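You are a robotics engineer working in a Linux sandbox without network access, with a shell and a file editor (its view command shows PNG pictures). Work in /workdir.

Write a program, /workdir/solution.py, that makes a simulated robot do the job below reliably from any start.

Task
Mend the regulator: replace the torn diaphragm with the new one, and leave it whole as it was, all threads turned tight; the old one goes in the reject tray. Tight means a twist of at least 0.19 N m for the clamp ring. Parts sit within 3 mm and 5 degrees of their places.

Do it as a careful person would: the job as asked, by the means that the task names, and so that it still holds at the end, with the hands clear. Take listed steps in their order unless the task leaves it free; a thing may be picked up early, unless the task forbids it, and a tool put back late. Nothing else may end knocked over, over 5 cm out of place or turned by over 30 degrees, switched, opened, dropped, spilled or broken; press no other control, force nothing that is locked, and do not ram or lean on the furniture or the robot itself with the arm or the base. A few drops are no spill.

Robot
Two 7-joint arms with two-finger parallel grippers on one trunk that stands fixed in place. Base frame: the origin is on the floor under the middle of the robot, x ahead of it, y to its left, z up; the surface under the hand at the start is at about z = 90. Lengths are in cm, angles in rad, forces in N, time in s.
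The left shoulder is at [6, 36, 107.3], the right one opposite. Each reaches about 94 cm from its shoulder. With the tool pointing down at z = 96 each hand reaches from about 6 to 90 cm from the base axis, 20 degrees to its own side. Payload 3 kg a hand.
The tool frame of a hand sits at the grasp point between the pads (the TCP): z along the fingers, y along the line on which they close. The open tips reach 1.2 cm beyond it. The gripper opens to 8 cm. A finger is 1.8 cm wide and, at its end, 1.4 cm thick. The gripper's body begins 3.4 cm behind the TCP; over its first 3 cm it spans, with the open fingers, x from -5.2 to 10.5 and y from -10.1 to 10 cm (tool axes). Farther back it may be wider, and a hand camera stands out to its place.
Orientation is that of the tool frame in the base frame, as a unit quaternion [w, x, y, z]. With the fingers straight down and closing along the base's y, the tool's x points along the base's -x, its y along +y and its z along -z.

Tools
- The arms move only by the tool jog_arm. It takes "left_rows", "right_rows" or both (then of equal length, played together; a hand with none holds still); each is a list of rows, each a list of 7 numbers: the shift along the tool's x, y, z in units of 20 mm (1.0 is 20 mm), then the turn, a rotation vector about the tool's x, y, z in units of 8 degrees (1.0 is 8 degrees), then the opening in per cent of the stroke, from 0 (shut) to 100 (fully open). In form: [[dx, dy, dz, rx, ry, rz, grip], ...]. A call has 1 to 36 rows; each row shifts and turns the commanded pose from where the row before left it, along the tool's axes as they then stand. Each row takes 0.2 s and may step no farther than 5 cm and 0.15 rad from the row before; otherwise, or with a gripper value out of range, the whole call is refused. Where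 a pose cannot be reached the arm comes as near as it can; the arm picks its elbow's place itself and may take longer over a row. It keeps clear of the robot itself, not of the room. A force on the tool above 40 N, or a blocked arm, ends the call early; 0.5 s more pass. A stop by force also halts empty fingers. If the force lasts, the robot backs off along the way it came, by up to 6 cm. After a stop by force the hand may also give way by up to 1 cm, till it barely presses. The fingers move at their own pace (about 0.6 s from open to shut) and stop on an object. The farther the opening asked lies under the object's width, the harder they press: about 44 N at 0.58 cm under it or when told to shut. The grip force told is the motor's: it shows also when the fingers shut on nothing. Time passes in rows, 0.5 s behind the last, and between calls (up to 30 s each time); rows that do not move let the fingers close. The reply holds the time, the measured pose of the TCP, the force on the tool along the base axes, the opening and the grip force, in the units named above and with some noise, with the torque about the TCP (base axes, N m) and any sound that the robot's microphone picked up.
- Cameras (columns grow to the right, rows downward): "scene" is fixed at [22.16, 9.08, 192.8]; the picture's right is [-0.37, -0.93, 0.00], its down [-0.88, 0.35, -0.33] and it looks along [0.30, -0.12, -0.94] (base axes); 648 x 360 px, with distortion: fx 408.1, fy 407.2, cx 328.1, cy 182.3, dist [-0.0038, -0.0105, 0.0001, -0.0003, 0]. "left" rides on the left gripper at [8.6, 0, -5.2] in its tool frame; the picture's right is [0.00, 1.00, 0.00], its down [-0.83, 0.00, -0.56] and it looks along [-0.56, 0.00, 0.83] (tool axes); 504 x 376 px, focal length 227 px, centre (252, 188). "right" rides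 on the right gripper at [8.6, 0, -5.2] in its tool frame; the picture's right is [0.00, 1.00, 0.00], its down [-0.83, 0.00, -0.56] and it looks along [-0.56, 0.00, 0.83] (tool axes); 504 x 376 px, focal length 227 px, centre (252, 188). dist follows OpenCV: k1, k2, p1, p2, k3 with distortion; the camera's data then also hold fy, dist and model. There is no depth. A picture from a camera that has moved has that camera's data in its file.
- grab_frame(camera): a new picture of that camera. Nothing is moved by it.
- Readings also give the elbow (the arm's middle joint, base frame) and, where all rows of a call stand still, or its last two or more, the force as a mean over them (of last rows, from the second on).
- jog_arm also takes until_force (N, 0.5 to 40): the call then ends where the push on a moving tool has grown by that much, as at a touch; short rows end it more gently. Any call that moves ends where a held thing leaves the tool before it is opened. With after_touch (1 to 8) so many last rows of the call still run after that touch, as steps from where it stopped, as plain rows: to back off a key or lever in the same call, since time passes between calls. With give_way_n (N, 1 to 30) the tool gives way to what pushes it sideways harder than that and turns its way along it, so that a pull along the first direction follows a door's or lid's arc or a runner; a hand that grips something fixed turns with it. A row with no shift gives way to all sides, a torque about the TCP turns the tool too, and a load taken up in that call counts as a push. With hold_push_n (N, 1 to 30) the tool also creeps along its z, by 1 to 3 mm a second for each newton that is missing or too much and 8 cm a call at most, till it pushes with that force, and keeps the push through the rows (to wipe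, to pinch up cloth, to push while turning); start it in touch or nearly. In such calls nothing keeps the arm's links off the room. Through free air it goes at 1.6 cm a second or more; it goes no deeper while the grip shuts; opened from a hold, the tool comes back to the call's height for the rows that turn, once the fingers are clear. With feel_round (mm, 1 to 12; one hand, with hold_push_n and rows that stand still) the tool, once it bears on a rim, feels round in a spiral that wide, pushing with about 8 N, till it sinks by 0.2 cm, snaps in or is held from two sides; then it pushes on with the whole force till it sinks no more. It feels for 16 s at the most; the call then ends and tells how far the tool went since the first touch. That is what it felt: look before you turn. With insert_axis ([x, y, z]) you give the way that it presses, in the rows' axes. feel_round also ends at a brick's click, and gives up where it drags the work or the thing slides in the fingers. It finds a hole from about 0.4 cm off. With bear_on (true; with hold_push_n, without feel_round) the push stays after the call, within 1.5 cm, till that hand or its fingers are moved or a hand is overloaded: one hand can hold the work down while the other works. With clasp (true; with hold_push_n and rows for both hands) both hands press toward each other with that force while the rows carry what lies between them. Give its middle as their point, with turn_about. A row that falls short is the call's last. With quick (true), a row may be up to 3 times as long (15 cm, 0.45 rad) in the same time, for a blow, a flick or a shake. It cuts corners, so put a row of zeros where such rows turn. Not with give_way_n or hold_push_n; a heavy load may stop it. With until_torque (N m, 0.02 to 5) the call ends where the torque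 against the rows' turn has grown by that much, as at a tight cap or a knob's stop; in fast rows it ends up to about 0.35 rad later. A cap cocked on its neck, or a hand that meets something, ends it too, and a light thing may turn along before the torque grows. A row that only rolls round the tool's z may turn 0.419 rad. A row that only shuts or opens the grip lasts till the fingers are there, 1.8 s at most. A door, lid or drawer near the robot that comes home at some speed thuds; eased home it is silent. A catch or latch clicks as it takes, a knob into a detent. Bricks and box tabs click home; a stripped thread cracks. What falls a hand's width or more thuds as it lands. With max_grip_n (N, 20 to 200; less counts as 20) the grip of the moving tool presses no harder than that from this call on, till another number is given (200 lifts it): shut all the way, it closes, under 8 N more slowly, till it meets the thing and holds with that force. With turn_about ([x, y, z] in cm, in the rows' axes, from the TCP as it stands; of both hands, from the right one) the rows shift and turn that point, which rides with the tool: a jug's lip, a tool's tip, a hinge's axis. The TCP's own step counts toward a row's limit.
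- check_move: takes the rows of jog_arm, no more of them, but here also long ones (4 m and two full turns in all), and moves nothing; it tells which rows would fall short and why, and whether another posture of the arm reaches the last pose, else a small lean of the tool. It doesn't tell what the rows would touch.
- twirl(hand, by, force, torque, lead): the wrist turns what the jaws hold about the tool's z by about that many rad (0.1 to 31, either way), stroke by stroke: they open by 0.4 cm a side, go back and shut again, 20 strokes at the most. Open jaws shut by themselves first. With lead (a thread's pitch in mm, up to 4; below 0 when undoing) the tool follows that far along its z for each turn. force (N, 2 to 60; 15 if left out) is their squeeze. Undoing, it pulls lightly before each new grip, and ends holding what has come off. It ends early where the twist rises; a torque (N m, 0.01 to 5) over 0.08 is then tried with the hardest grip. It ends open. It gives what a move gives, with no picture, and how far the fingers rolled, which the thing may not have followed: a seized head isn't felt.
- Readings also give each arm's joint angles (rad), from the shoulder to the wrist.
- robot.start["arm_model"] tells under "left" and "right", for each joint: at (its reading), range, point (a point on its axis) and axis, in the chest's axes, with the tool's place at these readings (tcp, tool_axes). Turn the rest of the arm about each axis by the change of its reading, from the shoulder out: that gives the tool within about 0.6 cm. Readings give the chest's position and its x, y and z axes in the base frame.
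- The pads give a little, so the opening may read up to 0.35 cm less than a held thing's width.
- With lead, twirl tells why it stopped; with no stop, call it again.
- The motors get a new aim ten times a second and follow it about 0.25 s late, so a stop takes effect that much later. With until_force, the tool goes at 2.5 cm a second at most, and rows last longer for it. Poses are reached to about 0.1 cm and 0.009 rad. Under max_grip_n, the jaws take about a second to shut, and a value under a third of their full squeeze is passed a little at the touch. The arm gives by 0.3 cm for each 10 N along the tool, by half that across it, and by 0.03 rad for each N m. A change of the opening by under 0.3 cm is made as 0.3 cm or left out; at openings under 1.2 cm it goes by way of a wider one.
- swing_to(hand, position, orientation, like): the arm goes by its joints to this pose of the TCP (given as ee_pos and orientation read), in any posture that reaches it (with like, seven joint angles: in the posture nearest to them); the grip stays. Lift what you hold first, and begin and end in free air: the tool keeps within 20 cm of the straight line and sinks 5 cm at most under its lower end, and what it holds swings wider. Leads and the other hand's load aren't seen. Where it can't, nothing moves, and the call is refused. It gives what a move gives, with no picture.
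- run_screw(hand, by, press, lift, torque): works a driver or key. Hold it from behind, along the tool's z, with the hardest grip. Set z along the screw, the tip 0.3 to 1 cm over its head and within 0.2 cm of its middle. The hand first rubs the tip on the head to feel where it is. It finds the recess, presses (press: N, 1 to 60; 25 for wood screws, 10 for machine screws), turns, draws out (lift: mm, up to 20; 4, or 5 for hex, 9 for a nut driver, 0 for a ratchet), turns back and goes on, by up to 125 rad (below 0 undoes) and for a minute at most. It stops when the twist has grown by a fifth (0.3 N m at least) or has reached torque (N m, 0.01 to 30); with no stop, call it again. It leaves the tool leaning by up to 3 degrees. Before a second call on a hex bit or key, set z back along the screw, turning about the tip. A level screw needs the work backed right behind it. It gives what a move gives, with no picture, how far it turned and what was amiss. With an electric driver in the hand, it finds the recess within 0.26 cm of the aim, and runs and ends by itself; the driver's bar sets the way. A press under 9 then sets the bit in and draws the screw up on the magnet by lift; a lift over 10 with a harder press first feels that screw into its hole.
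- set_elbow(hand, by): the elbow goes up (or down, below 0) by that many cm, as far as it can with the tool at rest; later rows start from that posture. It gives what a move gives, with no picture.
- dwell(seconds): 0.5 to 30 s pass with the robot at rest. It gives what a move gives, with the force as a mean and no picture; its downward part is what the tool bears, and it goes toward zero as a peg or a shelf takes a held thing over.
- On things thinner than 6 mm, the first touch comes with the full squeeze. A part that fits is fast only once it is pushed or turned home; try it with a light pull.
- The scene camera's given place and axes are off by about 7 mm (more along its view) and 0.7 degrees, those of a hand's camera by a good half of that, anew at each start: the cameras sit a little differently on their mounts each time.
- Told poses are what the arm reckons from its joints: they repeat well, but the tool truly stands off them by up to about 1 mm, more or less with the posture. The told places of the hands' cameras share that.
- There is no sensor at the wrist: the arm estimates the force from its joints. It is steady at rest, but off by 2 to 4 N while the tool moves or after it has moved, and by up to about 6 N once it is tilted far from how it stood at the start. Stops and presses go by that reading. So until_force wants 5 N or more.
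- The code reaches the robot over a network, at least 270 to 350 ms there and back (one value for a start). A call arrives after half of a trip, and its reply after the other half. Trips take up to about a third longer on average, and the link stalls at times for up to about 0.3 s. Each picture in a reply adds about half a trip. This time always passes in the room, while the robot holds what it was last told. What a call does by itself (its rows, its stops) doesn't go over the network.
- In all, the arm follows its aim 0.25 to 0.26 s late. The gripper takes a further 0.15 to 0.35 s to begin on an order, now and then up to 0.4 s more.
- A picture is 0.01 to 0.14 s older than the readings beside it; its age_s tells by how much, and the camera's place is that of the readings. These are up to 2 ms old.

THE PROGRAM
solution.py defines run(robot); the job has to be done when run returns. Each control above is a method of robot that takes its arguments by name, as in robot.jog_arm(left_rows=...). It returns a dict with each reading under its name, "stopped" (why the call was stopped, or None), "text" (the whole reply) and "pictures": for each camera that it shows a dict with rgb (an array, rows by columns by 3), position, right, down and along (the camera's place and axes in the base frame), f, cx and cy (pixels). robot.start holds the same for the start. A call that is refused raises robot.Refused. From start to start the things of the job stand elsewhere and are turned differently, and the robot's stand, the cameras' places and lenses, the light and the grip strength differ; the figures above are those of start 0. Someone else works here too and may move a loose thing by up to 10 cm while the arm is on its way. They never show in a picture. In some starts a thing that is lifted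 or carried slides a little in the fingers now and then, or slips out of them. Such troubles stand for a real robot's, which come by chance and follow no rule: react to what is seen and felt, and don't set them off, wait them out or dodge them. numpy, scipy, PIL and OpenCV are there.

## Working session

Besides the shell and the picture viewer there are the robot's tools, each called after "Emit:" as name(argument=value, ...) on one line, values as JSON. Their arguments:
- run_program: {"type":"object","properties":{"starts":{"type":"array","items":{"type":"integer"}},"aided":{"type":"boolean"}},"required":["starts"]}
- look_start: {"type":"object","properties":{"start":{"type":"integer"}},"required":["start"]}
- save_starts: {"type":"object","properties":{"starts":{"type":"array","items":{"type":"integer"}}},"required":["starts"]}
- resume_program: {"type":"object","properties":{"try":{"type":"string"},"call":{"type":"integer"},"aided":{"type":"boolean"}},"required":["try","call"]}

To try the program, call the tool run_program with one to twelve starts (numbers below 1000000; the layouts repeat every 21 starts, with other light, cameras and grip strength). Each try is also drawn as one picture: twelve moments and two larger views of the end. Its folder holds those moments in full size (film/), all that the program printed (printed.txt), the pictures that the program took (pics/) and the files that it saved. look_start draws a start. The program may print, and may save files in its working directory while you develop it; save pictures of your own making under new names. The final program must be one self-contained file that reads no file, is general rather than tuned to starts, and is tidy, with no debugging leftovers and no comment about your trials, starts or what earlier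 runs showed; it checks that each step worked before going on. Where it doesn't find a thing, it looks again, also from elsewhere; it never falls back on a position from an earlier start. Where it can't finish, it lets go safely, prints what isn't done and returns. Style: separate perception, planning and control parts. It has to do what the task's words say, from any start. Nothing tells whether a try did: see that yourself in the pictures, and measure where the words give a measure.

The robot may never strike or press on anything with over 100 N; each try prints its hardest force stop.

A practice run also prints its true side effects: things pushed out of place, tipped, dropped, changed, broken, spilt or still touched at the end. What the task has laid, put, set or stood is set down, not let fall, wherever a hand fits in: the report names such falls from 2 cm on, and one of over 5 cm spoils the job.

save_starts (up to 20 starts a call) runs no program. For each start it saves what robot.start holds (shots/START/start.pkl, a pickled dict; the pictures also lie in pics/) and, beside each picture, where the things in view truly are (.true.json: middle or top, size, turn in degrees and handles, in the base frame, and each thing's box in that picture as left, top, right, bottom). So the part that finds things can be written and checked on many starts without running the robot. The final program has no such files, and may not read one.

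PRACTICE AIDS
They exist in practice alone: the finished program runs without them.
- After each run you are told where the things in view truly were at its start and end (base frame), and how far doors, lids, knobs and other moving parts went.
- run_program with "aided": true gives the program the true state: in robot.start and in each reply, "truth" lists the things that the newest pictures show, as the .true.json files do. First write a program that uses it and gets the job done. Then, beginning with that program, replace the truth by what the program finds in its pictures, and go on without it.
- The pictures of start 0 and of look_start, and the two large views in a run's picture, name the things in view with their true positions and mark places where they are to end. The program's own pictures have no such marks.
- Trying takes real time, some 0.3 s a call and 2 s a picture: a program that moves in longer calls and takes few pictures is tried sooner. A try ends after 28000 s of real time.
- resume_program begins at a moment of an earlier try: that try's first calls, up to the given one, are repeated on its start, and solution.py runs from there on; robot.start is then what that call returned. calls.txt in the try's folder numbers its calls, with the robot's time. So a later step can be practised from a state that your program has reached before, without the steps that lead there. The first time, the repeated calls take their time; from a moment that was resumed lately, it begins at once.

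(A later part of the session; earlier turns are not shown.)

```bash
cd /workdir; cat src/a_head.py src/b_parts.py src/c_see.py
```

```text
"""Replace the torn diaphragm of a pressure regulator.

The left hand turns the clamp ring from the side and takes the old diaphragm to the tray.
The right hand lifts the parts off, sets them on the bench and puts them back.
Lengths are in cm and angles in degrees, in the robot's base frame.
"""
import re
from contextlib import contextmanager, suppress
from dataclasses import dataclass, field, replace
from functools import lru_cache, partial
from itertools import combinations, islice, product

import cv2
import numpy as np
from scipy.spatial.transform import Rotation

# ======================================================================================
# Geometry and the things of the job
# ======================================================================================

BENCH = 90.0
UP = np.array([0.0, 0.0, 1.0])


class Unfinished(Exception):
    """The job cannot go on."""


class Setback(Unfinished):
    """A step went wrong in a way that a new look and a new try may mend."""


class Beyond(Unfinished):
    """This hand does not reach the part; the other one may."""


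def unit(vector):
    return vector / np.linalg.norm(vector)


def turn(axis, degrees):
    return Rotation.from_rotvec(np.radians(degrees) * np.asarray(axis, float)).as_matrix()


def heading(degrees):
    return np.array([np.cos(np.radians(degrees)), np.sin(np.radians(degrees)), 0.0])


def bearing(vector):
    return float(np.degrees(np.arctan2(vector[1], vector[0])))


def angle_between(a, b):
    return float(np.degrees(np.arccos(np.clip(np.dot(a, b), -1.0, 1.0))))


def at_height(point, z):
    return np.array([point[0], point[1], z])


@dataclass
class Pose:
    """Place of a round part: the middle of its foot and the direction of its axis."""
    foot: np.ndarray
    axis: np.ndarray = field(default_factory=UP.copy)

    @property
    def tilt(self):
        return angle_between(self.axis, UP)

    def point(self, height):
        return self.foot + height * self.axis

    def to_tool(self, position, rotation):
        return Pose(rotation.T @ (self.foot - position), rotation.T @ self.axis)

    def to_base(self, position, rotation):
        return Pose(position + rotation @ self.foot, rotation @ self.axis)


@dataclass(frozen=True)
class Stance:
    """Pose of a tool: pointing down, its camera looking along the azimuth, then swung that way by the tilt."""
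    position: np.ndarray
    azimuth: float = 0.0
    tilt: float = 0.0

    @property
    def rotation(self):
        return turn(UP, self.azimuth) @ turn([0, 1, 0], -self.tilt) @ np.diag([-1.0, 1.0, -1.0])

    def at(self, position):
        return replace(self, position=position)

    def raised(self, by):
        return self.at(self.position + by * UP)

    def path_to(self, goal, step, turn_step=7.0):
        """Evenly spaced stances up to the goal."""
        shift, spin, swing = goal.position - self.position, goal.azimuth - self.azimuth, goal.tilt - self.tilt
        count = int(np.ceil(max(np.linalg.norm(shift) / step, np.hypot(spin, swing) / turn_step, 1.0)))
        return [Stance(self.position + share * shift, self.azimuth + share * spin, self.tilt + share * swing)
                for share in np.arange(1, count + 1) / count]


@dataclass(frozen=True, eq=False)
class Body:
    """A convex piece of a round part: its colour and the (radius, height) circles that span it."""
    colour: str
    circles: tuple

    @property
    def middle(self):
        return (self.circles[0][1] + self.circles[-1][1]) / 2

    def raised(self, by):
        return Body(self.colour, tuple((radius, height + by) for radius, height in self.circles))


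@dataclass(frozen=True, eq=False)
class Part:
    name: str
    bodies: tuple       # what the camera sees of it, topmost first
    height: float
    radius: float
    seat: float         # height of its foot over the bench when it is in the regulator
    lead: float         # how far over the seat it is still clear of what it goes over or into
    grip: float         # height of the grasp point over its foot
    width: float        # the jaws' opening when they hold it there
    squeeze: float      # how hard they press, in N
    hover: float        # height over its foot from which the hand looks at it
    waist: tuple        # (height, width) at which it is taken when it has fallen over
    steady: float       # the lean from which it still falls back onto its foot
    reversible: bool = False    # whether either end may be its foot
    sought_by: int = -1
    unseen: tuple = ()          # bodies that take up room but do not help to find it

    @property
    def key(self):
        """The body by which the part is sought."""
        return self.bodies[self.sought_by]


LIGHT_SQUEEZE, FULL_SQUEEZE = 20.0, 200.0

STEM = Body("brass", ((0.38, 0.65), (0.38, 1.84), (0.28, 1.94)))
COLLAR = Body("brass", ((0.93, 0.47), (0.9, 0.6)))
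WASHER = Body("steel", ((1.4, 0.25), (1.4, 0.4)))
RUBBER = ((2.21, 0.0), (2.21, 0.24))
KNOB = Body("orange", ((1.595, 6.64), (1.57, 8.3)))
SHOULDERS = Body("black", ((1.86, 3.6), (1.86, 5.7), (1.2, 6.6)))
NECK = Body("black", ((1.86, 1.45), (1.86, 5.7)))
CLAMP_RING = Body("steel", ((3.0, 0.0), (3.0, 1.45)))
PIN = Body("brass", ((0.42, 1.45), (0.42, 2.0), (0.32, 2.1)))
DISC = Body("brass", ((1.37, 0.69), (1.37, 1.35), (1.27, 1.45)))
UNDER_PIN = Body("brass", ((0.32, 0.0), (0.42, 0.1), (0.42, 0.69)))
WIDE_COILS = Body("blue", ((1.22, -0.08), (1.34, 0.04), (1.34, 3.33), (1.22, 3.45)))
THIN_COILS = Body("red", ((0.67, -0.04), (0.75, 0.04), (0.75, 3.1), (0.67, 3.18)))

BONNET = Part("bonnet", (KNOB,), height=8.3, radius=3.0, seat=7.8, lead=6.1, grip=5.35, width=3.72,
              squeeze=FULL_SQUEEZE, hover=12.5, waist=(4.9, 3.72), steady=25.0, sought_by=0, unseen=(NECK, CLAMP_RING))
PLATE = Part("spring plate", (PIN, DISC, UNDER_PIN), height=2.1, radius=1.37, seat=10.8, lead=1.8, grip=1.8, width=2.72,
             squeeze=LIGHT_SQUEEZE, hover=6.5, waist=(1.07, 2.72), steady=12.0, reversible=True, sought_by=1)
WIDE = Part("wide spring", (WIDE_COILS,), height=3.4, radius=1.35, seat=8.0, lead=4.2, grip=1.9, width=2.68,
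            squeeze=LIGHT_SQUEEZE, hover=8.0, waist=(2.4, 2.68), steady=30.0, reversible=True)
THIN = Part("thin spring", (THIN_COILS,), height=3.1, radius=0.75, seat=8.25, lead=2.2, grip=1.8, width=1.52,
            squeeze=LIGHT_SQUEEZE, hover=7.5, waist=(2.2, 1.52), steady=20.0, reversible=True)
TORN = Part("torn diaphragm", (STEM, COLLAR, WASHER, Body("brown", RUBBER)), height=1.9, radius=2.2, seat=7.6, lead=2.2,
            grip=2.05, width=0.76, squeeze=FULL_SQUEEZE, hover=7.5, waist=(0.12, 4.4), steady=70.0)
NEW = replace(TORN, name="new diaphragm", bodies=(STEM, COLLAR, WASHER, Body("black", RUBBER)))

# From above, the knob alone tells where the bonnet stands, but not which way it has fallen.
FALLEN_BONNET = replace(BONNET, bodies=(KNOB, SHOULDERS))

# In or next to the red tray, only its coils tell the thin spring from what is behind it.
RIBBED = replace(THIN, bodies=(replace(THIN_COILS, colour="ribbed"),))

# The plate may stay on the wide spring and be carried with it.
PLATE_RISE = PLATE.seat - WIDE.seat
CAPPED = replace(WIDE, bodies=(PIN.raised(PLATE_RISE), DISC.raised(PLATE_RISE), WIDE_COILS),
                 height=PLATE_RISE + PLATE.height)


def forms(part, fallen=False):
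    """The shapes in which the part may be seen."""
    if part is WIDE:
        return CAPPED, WIDE
    return {BONNET: (FALLEN_BONNET,), THIN: (THIN, RIBBED)}.get(part, (part,)) if fallen else (part,)


# Half depth, half width and height of the things that stay where they are.
BASE = np.array([5.5, 7.5, 1.2])
TRAY = np.array([5.5, 7.0, 3.0])
TRAY_FLOOR = 0.4
LEAFLET = np.array([9.65, 21.0, 26.5])
PIPES, GAUGE, HOUSING, CUP = (1.2, 6.0, 6.2), (5.2, 2.1, 7.2), (3.0, 3.0, 7.2), (2.2, 2.2, 8.35)
REGULATOR = (BASE, PIPES, GAUGE, HOUSING, CUP)


# ======================================================================================
# Perception
# ======================================================================================

CAMERA_PLACE = np.array([8.65, 0.0, -5.2])
PALM_SHADE = np.array([(-1.7, -10.0, -3.4), (1.7, 10.0, -2.8)])     # a box in which colours cannot be told
CAMERA_AXES = np.array([[0.0, -0.8268, -0.5625], [1.0, 0.0, 0.0], [0.0, -0.5625, 0.8268]])

# Weights on red, green and blue under which each colour stands out from what is around it.
CONTRAST = {
    "orange": (1.0, 0.0, -1.0),
    "brass": (0.7, 0.3, -1.0),
    "red": (1.0, -1.0, 0.0),
    "blue": (-1.0, 0.0, 1.0),
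    "brown": (0.0, -0.3, -0.7),
    "black": (-0.33, -0.33, -0.33),
    "steel": (0.0, 0.2, 0.5),
}

# Ranges of hue, saturation and brightness.
SHADES = {
    "orange": ((11, 29), (0.6, 1.0), (0.6, 9.0)),
    "brass": ((33, 60), (0.36, 1.0), (0.3, 9.0)),
    "red": ((-16, 11), (0.42, 1.0), (0.2, 9.0)),
    "ribbed": ((-16, 11), (0.42, 1.0), (0.2, 9.0)),
    "blue": ((217, 250), (0.5, 1.0), (0.2, 9.0)),
    "navy": ((198, 222), (0.28, 0.65), (0.25, 1.1)),
    "brown": ((12, 35), (0.24, 0.62), (0.22, 1.4)),
    "black": ((-60, 300), (0.0, 0.4), (0.0, 0.42)),
    "white": ((-60, 300), (0.0, 0.22), (1.28, 9.0)),
    "grey": ((-60, 300), (0.0, 0.2), (0.5, 9.0)),
}


def disc(size):
    return cv2.getStructuringElement(cv2.MORPH_ELLIPSE, (size, size))


class View:
    """A hand camera's picture, balanced so that the bench is grey of brightness one."""

    def __init__(self, picture, opening, cast, mount):
        rgb = cv2.GaussianBlur(picture["rgb"].astype(np.float32), (0, 0), 0.6) / cast
        self.rgb = (rgb / np.median(rgb)).astype(np.float32)
        self.hsv = cv2.cvtColor(self.rgb, cv2.COLOR_RGB2HSV)
        self.hsv[..., 0] = (self.hsv[..., 0] + 60) % 360 - 60
        self.focal, self.centre = picture["f"], np.array([picture["cx"], picture["cy"]]) - 0.5
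        self.blinds = [*finger_boxes(opening), PALM_SHADE]
        self.told_place = np.array(picture["position"], float)
        self.told_axes = np.column_stack([picture[name] for name in ("right", "down", "along")])
        self.tool_rotation = self.told_axes @ CAMERA_AXES.T
        self.tool_position = self.told_place - self.tool_rotation @ CAMERA_PLACE
        self.remount(mount)
        self.masks = {}
        self.fingers = np.zeros(rgb.shape[:2], np.uint8)
        for box in self.blinds:
            self.paint(self.fingers, self.tool_position + np.array(list(product(*box.T))) @ self.tool_rotation.T)

    def remount(self, mount):
        """Correct the told camera pose by a shift and a turn (degrees) in the camera's axes."""
        self.place = self.told_place + self.told_axes @ mount[:3]
        self.axes = self.told_axes @ Rotation.from_rotvec(np.radians(mount[3:])).as_matrix()

    def project(self, points):
        local = (points - self.place) @ self.axes
        return self.centre + self.focal * local[..., :2] / np.maximum(local[..., 2:], 0.5)

    def on_level(self, pixels, z):
        """Where the rays through these pixels meet the height z."""
        flat = (np.asarray(pixels, float) - self.centre) / self.focal
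        rays = np.concatenate([flat, np.ones_like(flat[..., :1])], axis=-1) @ self.axes.T
        return self.place + rays * (z - self.place[2]) / np.minimum(rays[..., 2:], -1e-3)

    def shows(self, points):
        """Which points lie in the picture and are not behind a finger."""
        pixels = self.project(points)
        seen = np.all((pixels > 2) & (pixels < np.array(self.rgb.shape[1::-1]) - 3), axis=-1)
        eye = (self.place - self.tool_position) @ self.tool_rotation
        rays = (points - self.place) @ self.tool_rotation + 1e-9
        for low, high in self.blinds:
            first, second = (low - eye) / rays, (high - eye) / rays
            enter, leave = np.minimum(first, second).max(axis=-1), np.maximum(first, second).min(axis=-1)
            seen &= ~((enter < leave) & (enter < 1.0))
        return seen

    def contrast(self, colour):
        if colour == "ribbed":
            return cv2.GaussianBlur(self.mask(colour).astype(np.float32), (0, 0), 1.0)
        return self.rgb @ np.array(CONTRAST[colour], np.float32)

    def mask(self, colour):
        """The pixels of this colour, with the gaps between a spring's coils closed."""
        if colour not in self.masks:
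            low, high = np.array(SHADES[colour]).T
            mask = np.all((self.hsv >= low) & (self.hsv <= high), axis=-1).astype(np.uint8)
            mask = cv2.morphologyEx(mask, cv2.MORPH_CLOSE, disc(7 if colour in ("red", "ribbed", "blue") else 3))
            self.masks[colour] = (self.without_tray(mask) if colour == "ribbed" else mask) * (self.fingers == 0)
        return self.masks[colour]

    def without_tray(self, red):
        """Of the red pixels, those of narrow patches and those with the fine light and dark of coils."""
        width = int(2.6 * self.focal / (self.place[2] - BENCH)) | 1
        broad = cv2.dilate(cv2.morphologyEx(red, cv2.MORPH_OPEN, disc(width)), disc(3))
        grooves = cv2.morphologyEx(self.rgb[..., 0], cv2.MORPH_BLACKHAT, disc(5)) > 0.07
        kept = cv2.morphologyEx(red & (grooves | (broad == 0)), cv2.MORPH_CLOSE, disc(9))
        return cv2.morphologyEx(kept, cv2.MORPH_OPEN, disc(5))

    def patches(self, colour):
        """The convex outlines of the patches of this colour, largest patch first."""
        found = cv2.findContours(self.mask(colour), cv2.RETR_EXTERNAL, cv2.CHAIN_APPROX_SIMPLE)[0]
        found = sorted((patch for patch in found if cv2.contourArea(patch) > 15), key=cv2.contourArea, reverse=True)
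        return [cv2.convexHull(patch)[:, 0].astype(np.float32) for patch in found]

    def paint(self, image, points, value=1):
        """Fill the hull of the points, as seen from here, into the image."""
        corners = np.round(np.clip(self.project(points), -2000, 2000) * 16).astype(np.int32)
        cv2.fillConvexPoly(image, cv2.convexHull(corners), value, shift=4)
        return image


def finger_boxes(opening):
    """The two fingers as boxes in the tool frame: a pad and a stem that slants outward."""
    boxes = []
    for low, high, inner, outer in ((-0.6, 1.2, 0.0, 1.4), (-1.9, -0.6, 0.4, 2.6), (-3.4, -1.9, 1.2, 3.8)):
        inner, outer = inner + opening / 2, outer + opening / 2
        boxes += [((-0.9, inner, low), (0.9, outer, high)), ((-0.9, -outer, low), (0.9, -inner, high))]
    return np.array(boxes)


def sample(image, pixels):
    pixels = pixels.astype(np.float32).reshape(-1, pixels.shape[-2], 2)
    return cv2.remap(image, pixels, None, cv2.INTER_LINEAR, borderMode=cv2.BORDER_REPLICATE)


def frame_of(pose):
    """The smallest turn that takes the upward direction to the part's axis."""
    hinge = np.cross(UP, pose.axis)
    return turn(unit(hinge + [1e-9, 0.0, 0.0]), pose.tilt)


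@lru_cache(maxsize=None)
def surface(body):
    around = np.linspace(0, 2 * np.pi, 48, endpoint=False)
    return np.vstack([np.column_stack([r * np.cos(around), r * np.sin(around), np.full(48, h)])
                      for r, h in body.circles])


def front_to_back(view, part, pose):
    over = (view.place - pose.point(part.key.middle)) @ pose.axis > 0
    return part.bodies if over else part.bodies[::-1]


def outlines(view, part, pose):
    """Per body: points of its visible outline in the part's frame, their pixels and outward normals."""
    frame, covers, result = frame_of(pose), [], []
    for body in front_to_back(view, part, pose):
        local = surface(body)
        pixels = view.project(pose.foot + local @ frame.T)
        hull = cv2.convexHull(pixels.astype(np.float32), returnPoints=False).ravel()
        hull = np.append(hull, hull[0])
        run = np.append(0, np.cumsum(np.linalg.norm(np.diff(pixels[hull], axis=0), axis=1)))
        marks = np.linspace(0, run[-1], int(np.clip(run[-1] / 2.5, 16, 120)), endpoint=False)
        points = np.column_stack([np.interp(marks, run, local[hull, i]) for i in range(3)])
        world = pose.foot + points @ frame.T
        edge = view.project(world)
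        along = np.roll(edge, -1, axis=0) - np.roll(edge, 1, axis=0)
        normals = along[:, ::-1] * [1, -1] / (np.linalg.norm(along, axis=1, keepdims=True) + 1e-9)
        keep = view.shows(world)
        for cover in covers:
            keep &= np.array([cv2.pointPolygonTest(cover, (float(u), float(v)), True) < -1.5 for u, v in edge])
        covers.append(pixels[hull].astype(np.float32))
        if keep.any():
            result.append((body, points[keep], edge[keep], normals[keep]))
    return result


def find_edges(image, pixels, normals, reach):
    """Along each normal, the offset of the steepest fall of the image and how steep it is."""
    offsets = np.arange(-reach - 1.0, reach + 1.01, 0.5)
    profile = sample(image, pixels[:, None] + offsets[:, None] * normals[:, None])
    fall = profile[:, :-2] - profile[:, 2:]
    offsets = offsets[1:-1]
    best = 1 + np.argmax(fall[:, 1:-1] * (1 - 0.4 * (offsets[1:-1] / reach) ** 2), axis=1)
    before, peak, after = (fall[np.arange(len(best)), best + i] for i in (-1, 0, 1))
    between = np.clip(0.5 * (after - before) / np.maximum(2 * peak - before - after, 1e-6), -1, 1)
    return offsets[best] + 0.5 * between, peak


def fit_outlines(arrange, spread, reaches=(6, 3, 2, 1.5)):
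    """Fit parameters so that the outlines of parts meet the edges in the pictures.

    arrange(parameters) yields (view, part, pose); spread is how far each parameter may stray from zero.
    Returns the parameters and the share of the outline that an edge supports.
    """
    values, support = np.zeros(len(spread)), 0.0
    for reach in reaches:
        matches = []
        for index, (view, part, pose) in enumerate(arrange(values)):
            for body, points, pixels, normals in outlines(view, part, pose):
                offsets, steep = find_edges(view.contrast(body.colour), pixels, normals, reach)
                weight = np.clip((steep - 0.015) / 0.06, 0.0, 1.0)
                matches.append((index, points, normals, pixels + offsets[:, None] * normals, weight))
        if not matches:
            return values, 0.0

        def misses(trial):
            placed = {i: (view, pose.foot, frame_of(pose)) for i, (view, _, pose) in enumerate(arrange(trial))}
            gaps = []
            for i, points, normals, edges, _ in matches:
                view, foot, frame = placed[i]
                gaps.append(np.sum((view.project(foot + points @ frame.T) - edges) * normals, axis=1))
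            return np.concatenate(gaps)

        weights = np.concatenate([match[-1] for match in matches])
        gaps, change = misses(values), np.zeros(len(values))
        slopes = np.column_stack([(misses(values + 1e-3 * step) - gaps) / 1e-3 for step in np.eye(len(values))])
        for _ in range(8):
            trust = weights / (1 + ((gaps + slopes @ change) / (0.3 * reach)) ** 2)
            prior = 1.0 / np.square(spread)
            normal = (slopes.T * trust) @ slopes + np.diag(prior)
            change = -np.linalg.solve(normal, (slopes.T * trust) @ gaps + prior * values)
        values = values + change
        support = float(np.mean(weights * (np.abs(misses(values)) < 1.0)))
    return values, support
```

```bash
cd /workdir; cat src/d_find.py src/g_job.py
```

```text
@dataclass
class Sighting:
    part: Part
    pose: Pose
    likeness: float


def best_of(sightings):
    return max(filter(None, sightings), key=lambda sighting: sighting.likeness, default=None)


def centre_of(outline):
    moments = cv2.moments(outline)
    return np.array([moments["m10"], moments["m01"]]) / max(moments["m00"], 1e-6)


def regions(view, part, pose):
    """Per colour, the pixels in which the part would show it."""
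    colours = list(dict.fromkeys(body.colour for body in part.bodies))
    labels, frame = np.zeros_like(view.fingers), frame_of(pose)
    for body in front_to_back(view, part, pose)[::-1]:
        view.paint(labels, pose.foot + surface(body) @ frame.T, 1 + colours.index(body.colour))
    labels[view.fingers > 0] = 0
    return labels, colours


def likeness(view, part, pose):
    """From 0 to 1: how well the picture's colours fill the part's shape there and end with it."""
    labels, colours = regions(view, part, pose)
    left, top, width, height = cv2.boundingRect(labels)
    if width * height < 20:
        return 0.0
    rim = 2 + min(width, height) // 6
    window = np.s_[max(top - rim, 0):top + height + rim, max(left - rim, 0):left + width + rim]
    labels = labels[window]
    near = cv2.dilate(labels, disc(2 * rim + 1)) > 0
    shares, weights = [], []
    for index, colour in enumerate(colours, 1):
        if colour in SHADES:
            due, seen = labels == index, near & (view.mask(colour)[window] > 0)
            shares.append(np.sum(due & seen) / max(np.sum(due | seen), 1))
            weights.append(np.sqrt(np.sum(due | seen)) + 1e-6)
    return float(np.average(shares, weights=weights))


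def size_fits(view, part, outline, point):
    """Whether the patch is about as large as the part's key body would look with its middle at the point."""
    upright = point - part.key.middle * UP + surface(part.key)
    due = cv2.contourArea(cv2.convexHull(view.project(upright).astype(np.float32)))
    return 0.25 * due < cv2.contourArea(outline) < 3.0 * due


def candidates(view, part, level):
    """The middles of the patches that could be the part's key body, were the part standing on that level."""
    for outline in view.patches(part.key.colour):
        point = view.on_level(centre_of(outline), level + part.key.middle)
        if size_fits(view, part, outline, point):
            yield point


def find_standing(view, part, foot, within):
    """The best match for the part standing on the level of the given foot, at most so far from it."""
    body, guesses = part.key, [foot]
    for target in candidates(view, part, foot[2]):
        guess = target - body.middle * UP
        labels, colours = regions(view, part, Pose(guess))
        shown = cv2.findNonZero((labels == 1 + colours.index(body.colour)).astype(np.uint8))
        if shown is not None and len(shown) > 15 and np.linalg.norm(guess - foot) < within + 1.0:
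            guesses.append(guess + target - view.on_level(centre_of(cv2.convexHull(shown)), target[2]))
    guess = max(guesses, key=lambda at: likeness(view, part, Pose(at)))
    shift, _ = fit_outlines(lambda xy: [(view, part, Pose(guess + [*xy, 0.0]))], [0.5, 0.5])
    pose = Pose(guess + [*shift, 0.0])
    return Sighting(part, pose, likeness(view, part, pose))


def find_in_hand(view, part, hold):
    """The held part's pose in the tool frame, free to have slid along its axis and swung between the pads."""
    def slid(values):
        swing = turn([0, 1, 0], values[2])
        return Pose(swing @ hold.point(values[0]) + [0.0, values[1], 0.0], swing @ hold.axis)

    def seen(values):
        return view, part, slid(values).to_base(view.tool_position, view.tool_rotation)

    drop = max(np.arange(-2.0, 0.5, 0.1), key=lambda by: likeness(*seen([by, 0.0, 0.0])) - 0.03 * abs(by))
    first = np.array([drop, 0.0, 0.0])
    values = first + fit_outlines(lambda change: [seen(first + change)], [0.3, 0.1, 1.0])[0]
    return Sighting(part, slid(values), likeness(*seen(values)))


def crossings(views, part):
    """Points at which two of the pictures agree on a patch of the part's colour and size."""
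    levels = BENCH + np.arange(0.0, 18.0, 0.2)[:, None]
    patches = [(view, view.patches(part.key.colour)[:40]) for view in views]
    points = []
    for (first, outlines_here), (second, outlines_there) in combinations([pair for pair in patches if pair[1]], 2):
        centres = np.array([centre_of(outline) for outline in outlines_there])
        for outline in outlines_here:
            ray = first.on_level(np.tile(centre_of(outline), (len(levels), 1)), levels)
            gaps = np.linalg.norm(second.project(ray)[:, None] - centres, axis=2)
            for index in np.flatnonzero(gaps.min(axis=0) < 9.0):
                point = ray[np.argmin(gaps[:, index])]
                if (size_fits(first, part, outline, point) and size_fits(second, part, outlines_there[index], point)
                        and all(np.linalg.norm(point - known) > 0.4 for known in points)):
                    points.append(point)
    return points


def find_lying(views, part, wanted, possible):
    """The best match for the part in any attitude, where wanted(point) and possible(pose) hold."""
    middle = part.key.middle
    axes = [UP, -UP] + [turn(heading(azimuth), tilt) @ UP for tilt in (35, 62, 90, 118, 145)
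                        for azimuth in range(0, 360, 24)]

    def rate(pose):
        return Sighting(part, pose, float(np.mean(sorted(likeness(view, part, pose) for view in views)[-2:])))

    def refine(pose):
        def moved(values):
            axis = frame_of(pose) @ unit(np.array([*np.radians(values[3:]), 1.0]))
            return Pose(pose.point(middle) + values[:3] - middle * axis, axis)
        return moved(fit_outlines(lambda values: [(view, part, moved(values)) for view in views],
                                  [0.5, 0.5, 0.5, 15.0, 15.0], (6, 4, 3, 2, 1.5))[0])

    poses = [Pose(point - middle * axis, axis) for point in filter(wanted, crossings(views, part)) for axis in axes]
    rough = sorted(map(rate, filter(possible, poses)), key=lambda sighting: -sighting.likeness)
    return best_of(map(rate, filter(possible, (refine(sighting.pose) for sighting in rough[:6]))))


@dataclass
class Box:
    """A thing with a rectangular footprint: its middle on the bench and the bearing of its shorter sides."""
    centre: np.ndarray
    azimuth: float


def whole(view, outline):
    return outline.min() > 1 and np.all(outline.max(axis=0) < np.array(view.fingers.shape[::-1]) - 2)


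def find_knob(views):
    """The foot of the bonnet in the regulator, from the orange knob on it."""
    found = [find_standing(view, BONNET, point - KNOB.middle * UP, 1.0)
             for view in views for point in candidates(view, BONNET, BENCH + BONNET.seat)]
    found = [sighting for sighting in found if sighting.likeness > 0.7 and has_base(views, sighting.pose.foot)]
    return best_of(found).pose.foot if found else None


def base_pixels(view, point):
    """The navy pixels of the regulator's base plate, as places around the given point."""
    rows, columns = np.nonzero(cv2.erode(view.mask("navy"), np.ones((2, 2), np.uint8)))
    places = view.on_level(np.column_stack([columns, rows]), BENCH + BASE[2]) - point
    return places[np.linalg.norm(places[:, :2], axis=1) < np.hypot(*BASE[:2]) + 0.5, :2]


def has_base(views, point):
    return any(len(base_pixels(view, point)) > 300 for view in views)


def find_base(views, axis):
    places = np.vstack([base_pixels(view, axis) for view in views])

    def covered(azimuth):
        return np.sum(np.all(np.abs(places @ turn(UP, azimuth)[:2, :2]) < BASE[:2], axis=1))

    azimuths = np.arange(-90, 90, 2)
    counts = np.array([covered(azimuth) for azimuth in azimuths], float)
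    return Box(axis, float(azimuths[np.argmax(counts)]))


def find_tray(views):
    for view in views:
        for outline in view.patches("red")[:3]:
            rim = view.on_level(outline, BENCH + TRAY[2])[:, :2].astype(np.float32)
            centre, sides, angle = cv2.minAreaRect(rim)
            if whole(view, outline) and np.all(np.abs(np.sort(sides) - 2 * TRAY[:2]) < 3.0):
                return Box(at_height(centre, BENCH), angle + 90.0 * (sides[0] > sides[1]))
    return None


def leaflet_front(across, up):
    """Points of the leaflet's leaning front, in its own frame; up runs from 0 at the foot to 1 at the top."""
    return np.array([(-LEAFLET[0] * (1 - s), y, LEAFLET[2] * s) for y in across for s in up])


def find_leaflet(views, axis):
    """The leaflet behind the regulator: white on its front and not white just around it."""
    half = LEAFLET[1]
    across, up = np.linspace(1 - half, half - 1, 11), np.linspace(0.03, 0.7, 6)
    inside = np.vstack([leaflet_front(across, up), leaflet_front(across, [0.03])])
    around = np.vstack([leaflet_front([-half - 1, half + 1], up), leaflet_front(across, [-0.03])])

    def white(points):
        shares = []
        for view in views:
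            pixels = view.project(points)
            seen = cv2.remap((view.fingers == 0).astype(np.uint8), pixels.astype(np.float32), None, cv2.INTER_NEAREST)
            shares.append([(sample(view.mask("white"), pixels) * seen).sum(axis=1), seen.sum(axis=1)])
        hits, counts = np.sum(shares, axis=0)
        return hits / (counts + 5.0)

    def best(middle, xs, ys, azimuths):
        centres, rated = middle + np.array(list(product(xs, ys, [0.0])))[:, None], []
        for azimuth in azimuths:
            spin = turn(UP, azimuth).T
            scores = white(centres + inside @ spin) - white(centres + around @ spin)
            rated.append((scores.max(), Box(centres[np.argmax(scores), 0], azimuth)))
        return max(rated, key=lambda item: item[0])

    _, rough = best(axis, np.arange(10, 36, 1.5), np.arange(-44, 45, 2.0), range(-30, 31, 5))
    steps = np.arange(-4, 5)
    score, fine = best(rough.centre, 0.4 * steps, 0.5 * steps, rough.azimuth + steps)
    return fine if score > 0.45 else None


def is_bare(views, spot, radius):
    """Whether one of the pictures shows nothing but the bench there."""
    rim = spot + radius * np.array([heading(azimuth) for azimuth in range(0, 360, 30)])
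    for view in views:
        if view.shows(rim).all() and view.mask("grey")[view.paint(np.zeros_like(view.fingers), rim) > 0].mean() > 0.93:
            return True
    return False


def calibrate(views, foot):
    """Fit a hand camera's true mounting, and the regulator's axis, to its pictures of the knob."""
    def arrange(values):
        for view in views:
            view.remount(values[2:])
            yield view, BONNET, Pose(foot + [*values[:2], 0.0])

    values, support = fit_outlines(arrange, [1.0, 1.0, 0.4, 0.4, 1.0, 0.5, 0.5, 0.5], (40, 25, 12, 6, 3, 2, 1.5))
    return foot + [*values[:2], 0.0], values[2:], support


def sure_rise(readings, period):
    """The step that the readings surely show, beyond their noise, their drift and what repeats with each stroke."""
    index, best = np.arange(len(readings)), 0.0
    for start in range(2 * period, len(readings) - period + 1):
        model = np.column_stack([np.eye(period)[index % period], index, index >= start])
        spread = np.linalg.inv(model.T @ model)
        fit = spread @ model.T @ readings
        noise = max(np.std(readings - model @ fit, ddof=len(fit)), 0.06)
        best = max(best, fit[-1] - 2.0 * noise * np.sqrt(spread[-1, -1]))
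    return best


# ======================================================================================
# The job
# ======================================================================================

ATTEMPTS = 16


class Job:
    def __init__(self, robot):
        self.left, self.right = Arm(robot, "left"), Arm(robot, "right")
        self.layout = self.ring = None
        self.handlers = {}

    def steps(self):
        """The steps in their order: name, method and whether the later ones depend on it."""
        return [("finding the regulator", self.survey, True),
                ("undoing the clamp ring", self.undo_ring, True),
                ("taking the regulator apart", self.dismantle, True),
                ("fitting the new diaphragm and the other parts", self.assemble, True),
                ("tightening the clamp ring", self.tighten_ring, False),
                ("putting the torn diaphragm in the reject tray", self.discard, False)]

    def survey(self):
        """Look over the bench from more and more places until the fixed things are found."""
        self.left.move(REST["left"])
        views = [self.left.look()]
        foot = tray = leaflet = None
        for count, stance in enumerate(first_looks()):
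            self.right.move(stance)
            views.insert(0, self.right.look())
            foot, tray = find_knob(views), find_tray(views)
            if count and foot is not None:
                leaflet = find_leaflet(views, at_height(foot, BENCH))
            if tray and leaflet:
                break
        else:
            raise Unfinished("the regulator, the tray or the leaflet is nowhere to be seen")
        axis = self.right.calibrate(knob_looks(foot), foot)
        for view in views[:-1]:
            view.remount(self.right.mount)
        self.layout = layout = Layout(find_base(views[:-1], axis), tray, find_leaflet(views, axis) or leaflet, views)
        self.handlers = {arm.side: Handler(arm, layout) for arm in (self.left, self.right)}
        self.ring = Ring(self.left, layout)
        self.find_new(views[:-1])
        self.rest("right")

    def find_new(self, views):
        layout = self.layout
        sighting = best_of(find_standing(view, NEW, layout.axis, 60.0) for view in views)
        if sighting and sighting.likeness > 0.5 and layout.may_hide(NEW, sighting.pose.foot):
            layout.note(NEW, sighting.pose)
        else:
            layout.lose(NEW)
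            self.find_lost("right")

    def rest(self, side):
        self.handlers[side].travel(REST[side])

    def find_lost(self, side):
        """Seek whatever is lost, with the other hand too if this one does not see it."""
        for part in (BONNET, WIDE, PLATE, THIN, TORN, NEW):
            for _ in range(2):
                if part in self.layout.lost and not self.handlers[side].search(part):
                    with self.stepping_in(side) as helper:
                        self.handlers[helper].search(part)
            if part in self.layout.lost:
                raise Unfinished(f"the {part.name} is nowhere to be seen")

    @contextmanager
    def stepping_in(self, side):
        """Let the other hand work in the place of this one for a while."""
        helper = "left" if side == "right" else "right"
        self.rest(side)
        try:
            yield helper
        finally:
            self.rest(helper)

    def bring(self, side, part, goals, arrived, recheck=None, alone=False):
        """Move the part to one of goals() until it is seen at a pose that arrived(pose) accepts.

        After a mishap, recheck() is called once the part is out of the regulator's way.
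        """
        layout, handler, disturbed = self.layout, self.handlers[side], False
        for _ in range(ATTEMPTS):
            try:
                self.find_lost(side)
                if recheck and disturbed and not layout.over_cup(layout.poses[part].foot):
                    recheck()
                    disturbed = False
                if handler.attempt(part, goals(), arrived):
                    return
                disturbed = True
            except Setback as setback:
                print(f"Trying again: {setback}.")
                handler.recover()
                disturbed = True
            except Beyond:
                if alone:
                    raise
                with self.stepping_in(side) as helper:
                    layout.lose(part)
                    self.bring(helper, part, lambda: parking_spots(layout, part, shared=True),
                               lambda pose: both_reach(part, pose.foot), alone=True)
        raise Unfinished(f"the {part.name} would not go where it belongs")

    def undo_ring(self):
        self.ring.undo()
        self.rest("left")

    def dismantle(self):
        """Look over the bench anew, then set the parts down on it."""
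        layout = self.layout
        layout.views = self.handlers["right"].look_from(looks_along(layout, "right", 0)[::-1])
        self.find_new(layout.views)
        for part in (BONNET, WIDE, PLATE, THIN, TORN):
            if part is not PLATE or not layout.capped:
                self.bring("right", part, partial(waiting_spots, layout, part), lambda pose: pose.foot[2] < BENCH + 0.3)

    def fit(self, part):
        """Put the part into its seat, centred on the one that guides it."""
        layout = self.layout
        under, guide = {NEW: (None, None), THIN: (NEW, NEW), WIDE: (THIN, NEW),
                        PLATE: (WIDE, WIDE), BONNET: (WIDE, None)}[part]

        def goals():
            return [(0.0, at_height(layout.poses[guide].foot if guide else layout.axis, BENCH + part.seat))]

        self.bring("right", part, goals, lambda pose: np.linalg.norm(pose.foot - layout.seat(part)) < 0.3,
                   recheck=under and (lambda: self.fit(under)))
        if part is WIDE and not layout.capped:
            self.fit(PLATE)

    def assemble(self):
        for part in (NEW, THIN, WIDE, BONNET):
            self.fit(part)
        self.rest("right")

    def tighten_ring(self):
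        self.ring.tighten()

    def tray_floor(self):
        """Look at the tray again, as it may have been moved, and give the middle of its floor."""
        layout, handler = self.layout, self.handlers["left"]
        for swing in (0, -40, 40):
            stance = viewpoint(layout, "left", layout.tray.centre, 22.0, swing)
            if stance:
                handler.travel(stance)
                tray = find_tray([self.left.look()])
                if tray:
                    layout.tray = tray
                    return tray.centre + TRAY_FLOOR * UP
        raise Unfinished("the reject tray is nowhere to be seen")

    def discard(self):
        layout = self.layout
        for _ in range(3):
            floor = self.tray_floor()
            if layout.in_tray(layout.poses[TORN].foot):
                self.rest("left")
                return
            self.bring("left", TORN, lambda: [(0.0, floor)], lambda pose: layout.in_tray(pose.foot))
        raise Unfinished("the torn diaphragm is not in the tray")

    def stand_down(self):
        """Let go of whatever is held and take the hands away."""
        for side, handler in self.handlers.items():
            try:
                if side == "left" and self.ring.engaged:
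                    self.ring.leave()
                if handler.part:
                    handler.recover()
                self.rest(side)
            except Exception as reason:
                print(f"The {side} hand could not get clear: {reason}.")


def run(robot):
    job = Job(robot)
    left_to_do = [name for name, _, _ in job.steps()]
    for name, step, needed in job.steps():
        try:
            step()
            left_to_do.remove(name)
        except Exception as reason:     # whatever it is, the hands have to let go and get clear
            print(f"Stopped while {name}: {reason}.")
            job.stand_down()
            if needed:
                break
    print("Not done: " + "; ".join(left_to_do) + "." if left_to_do else "The regulator is mended.")
```

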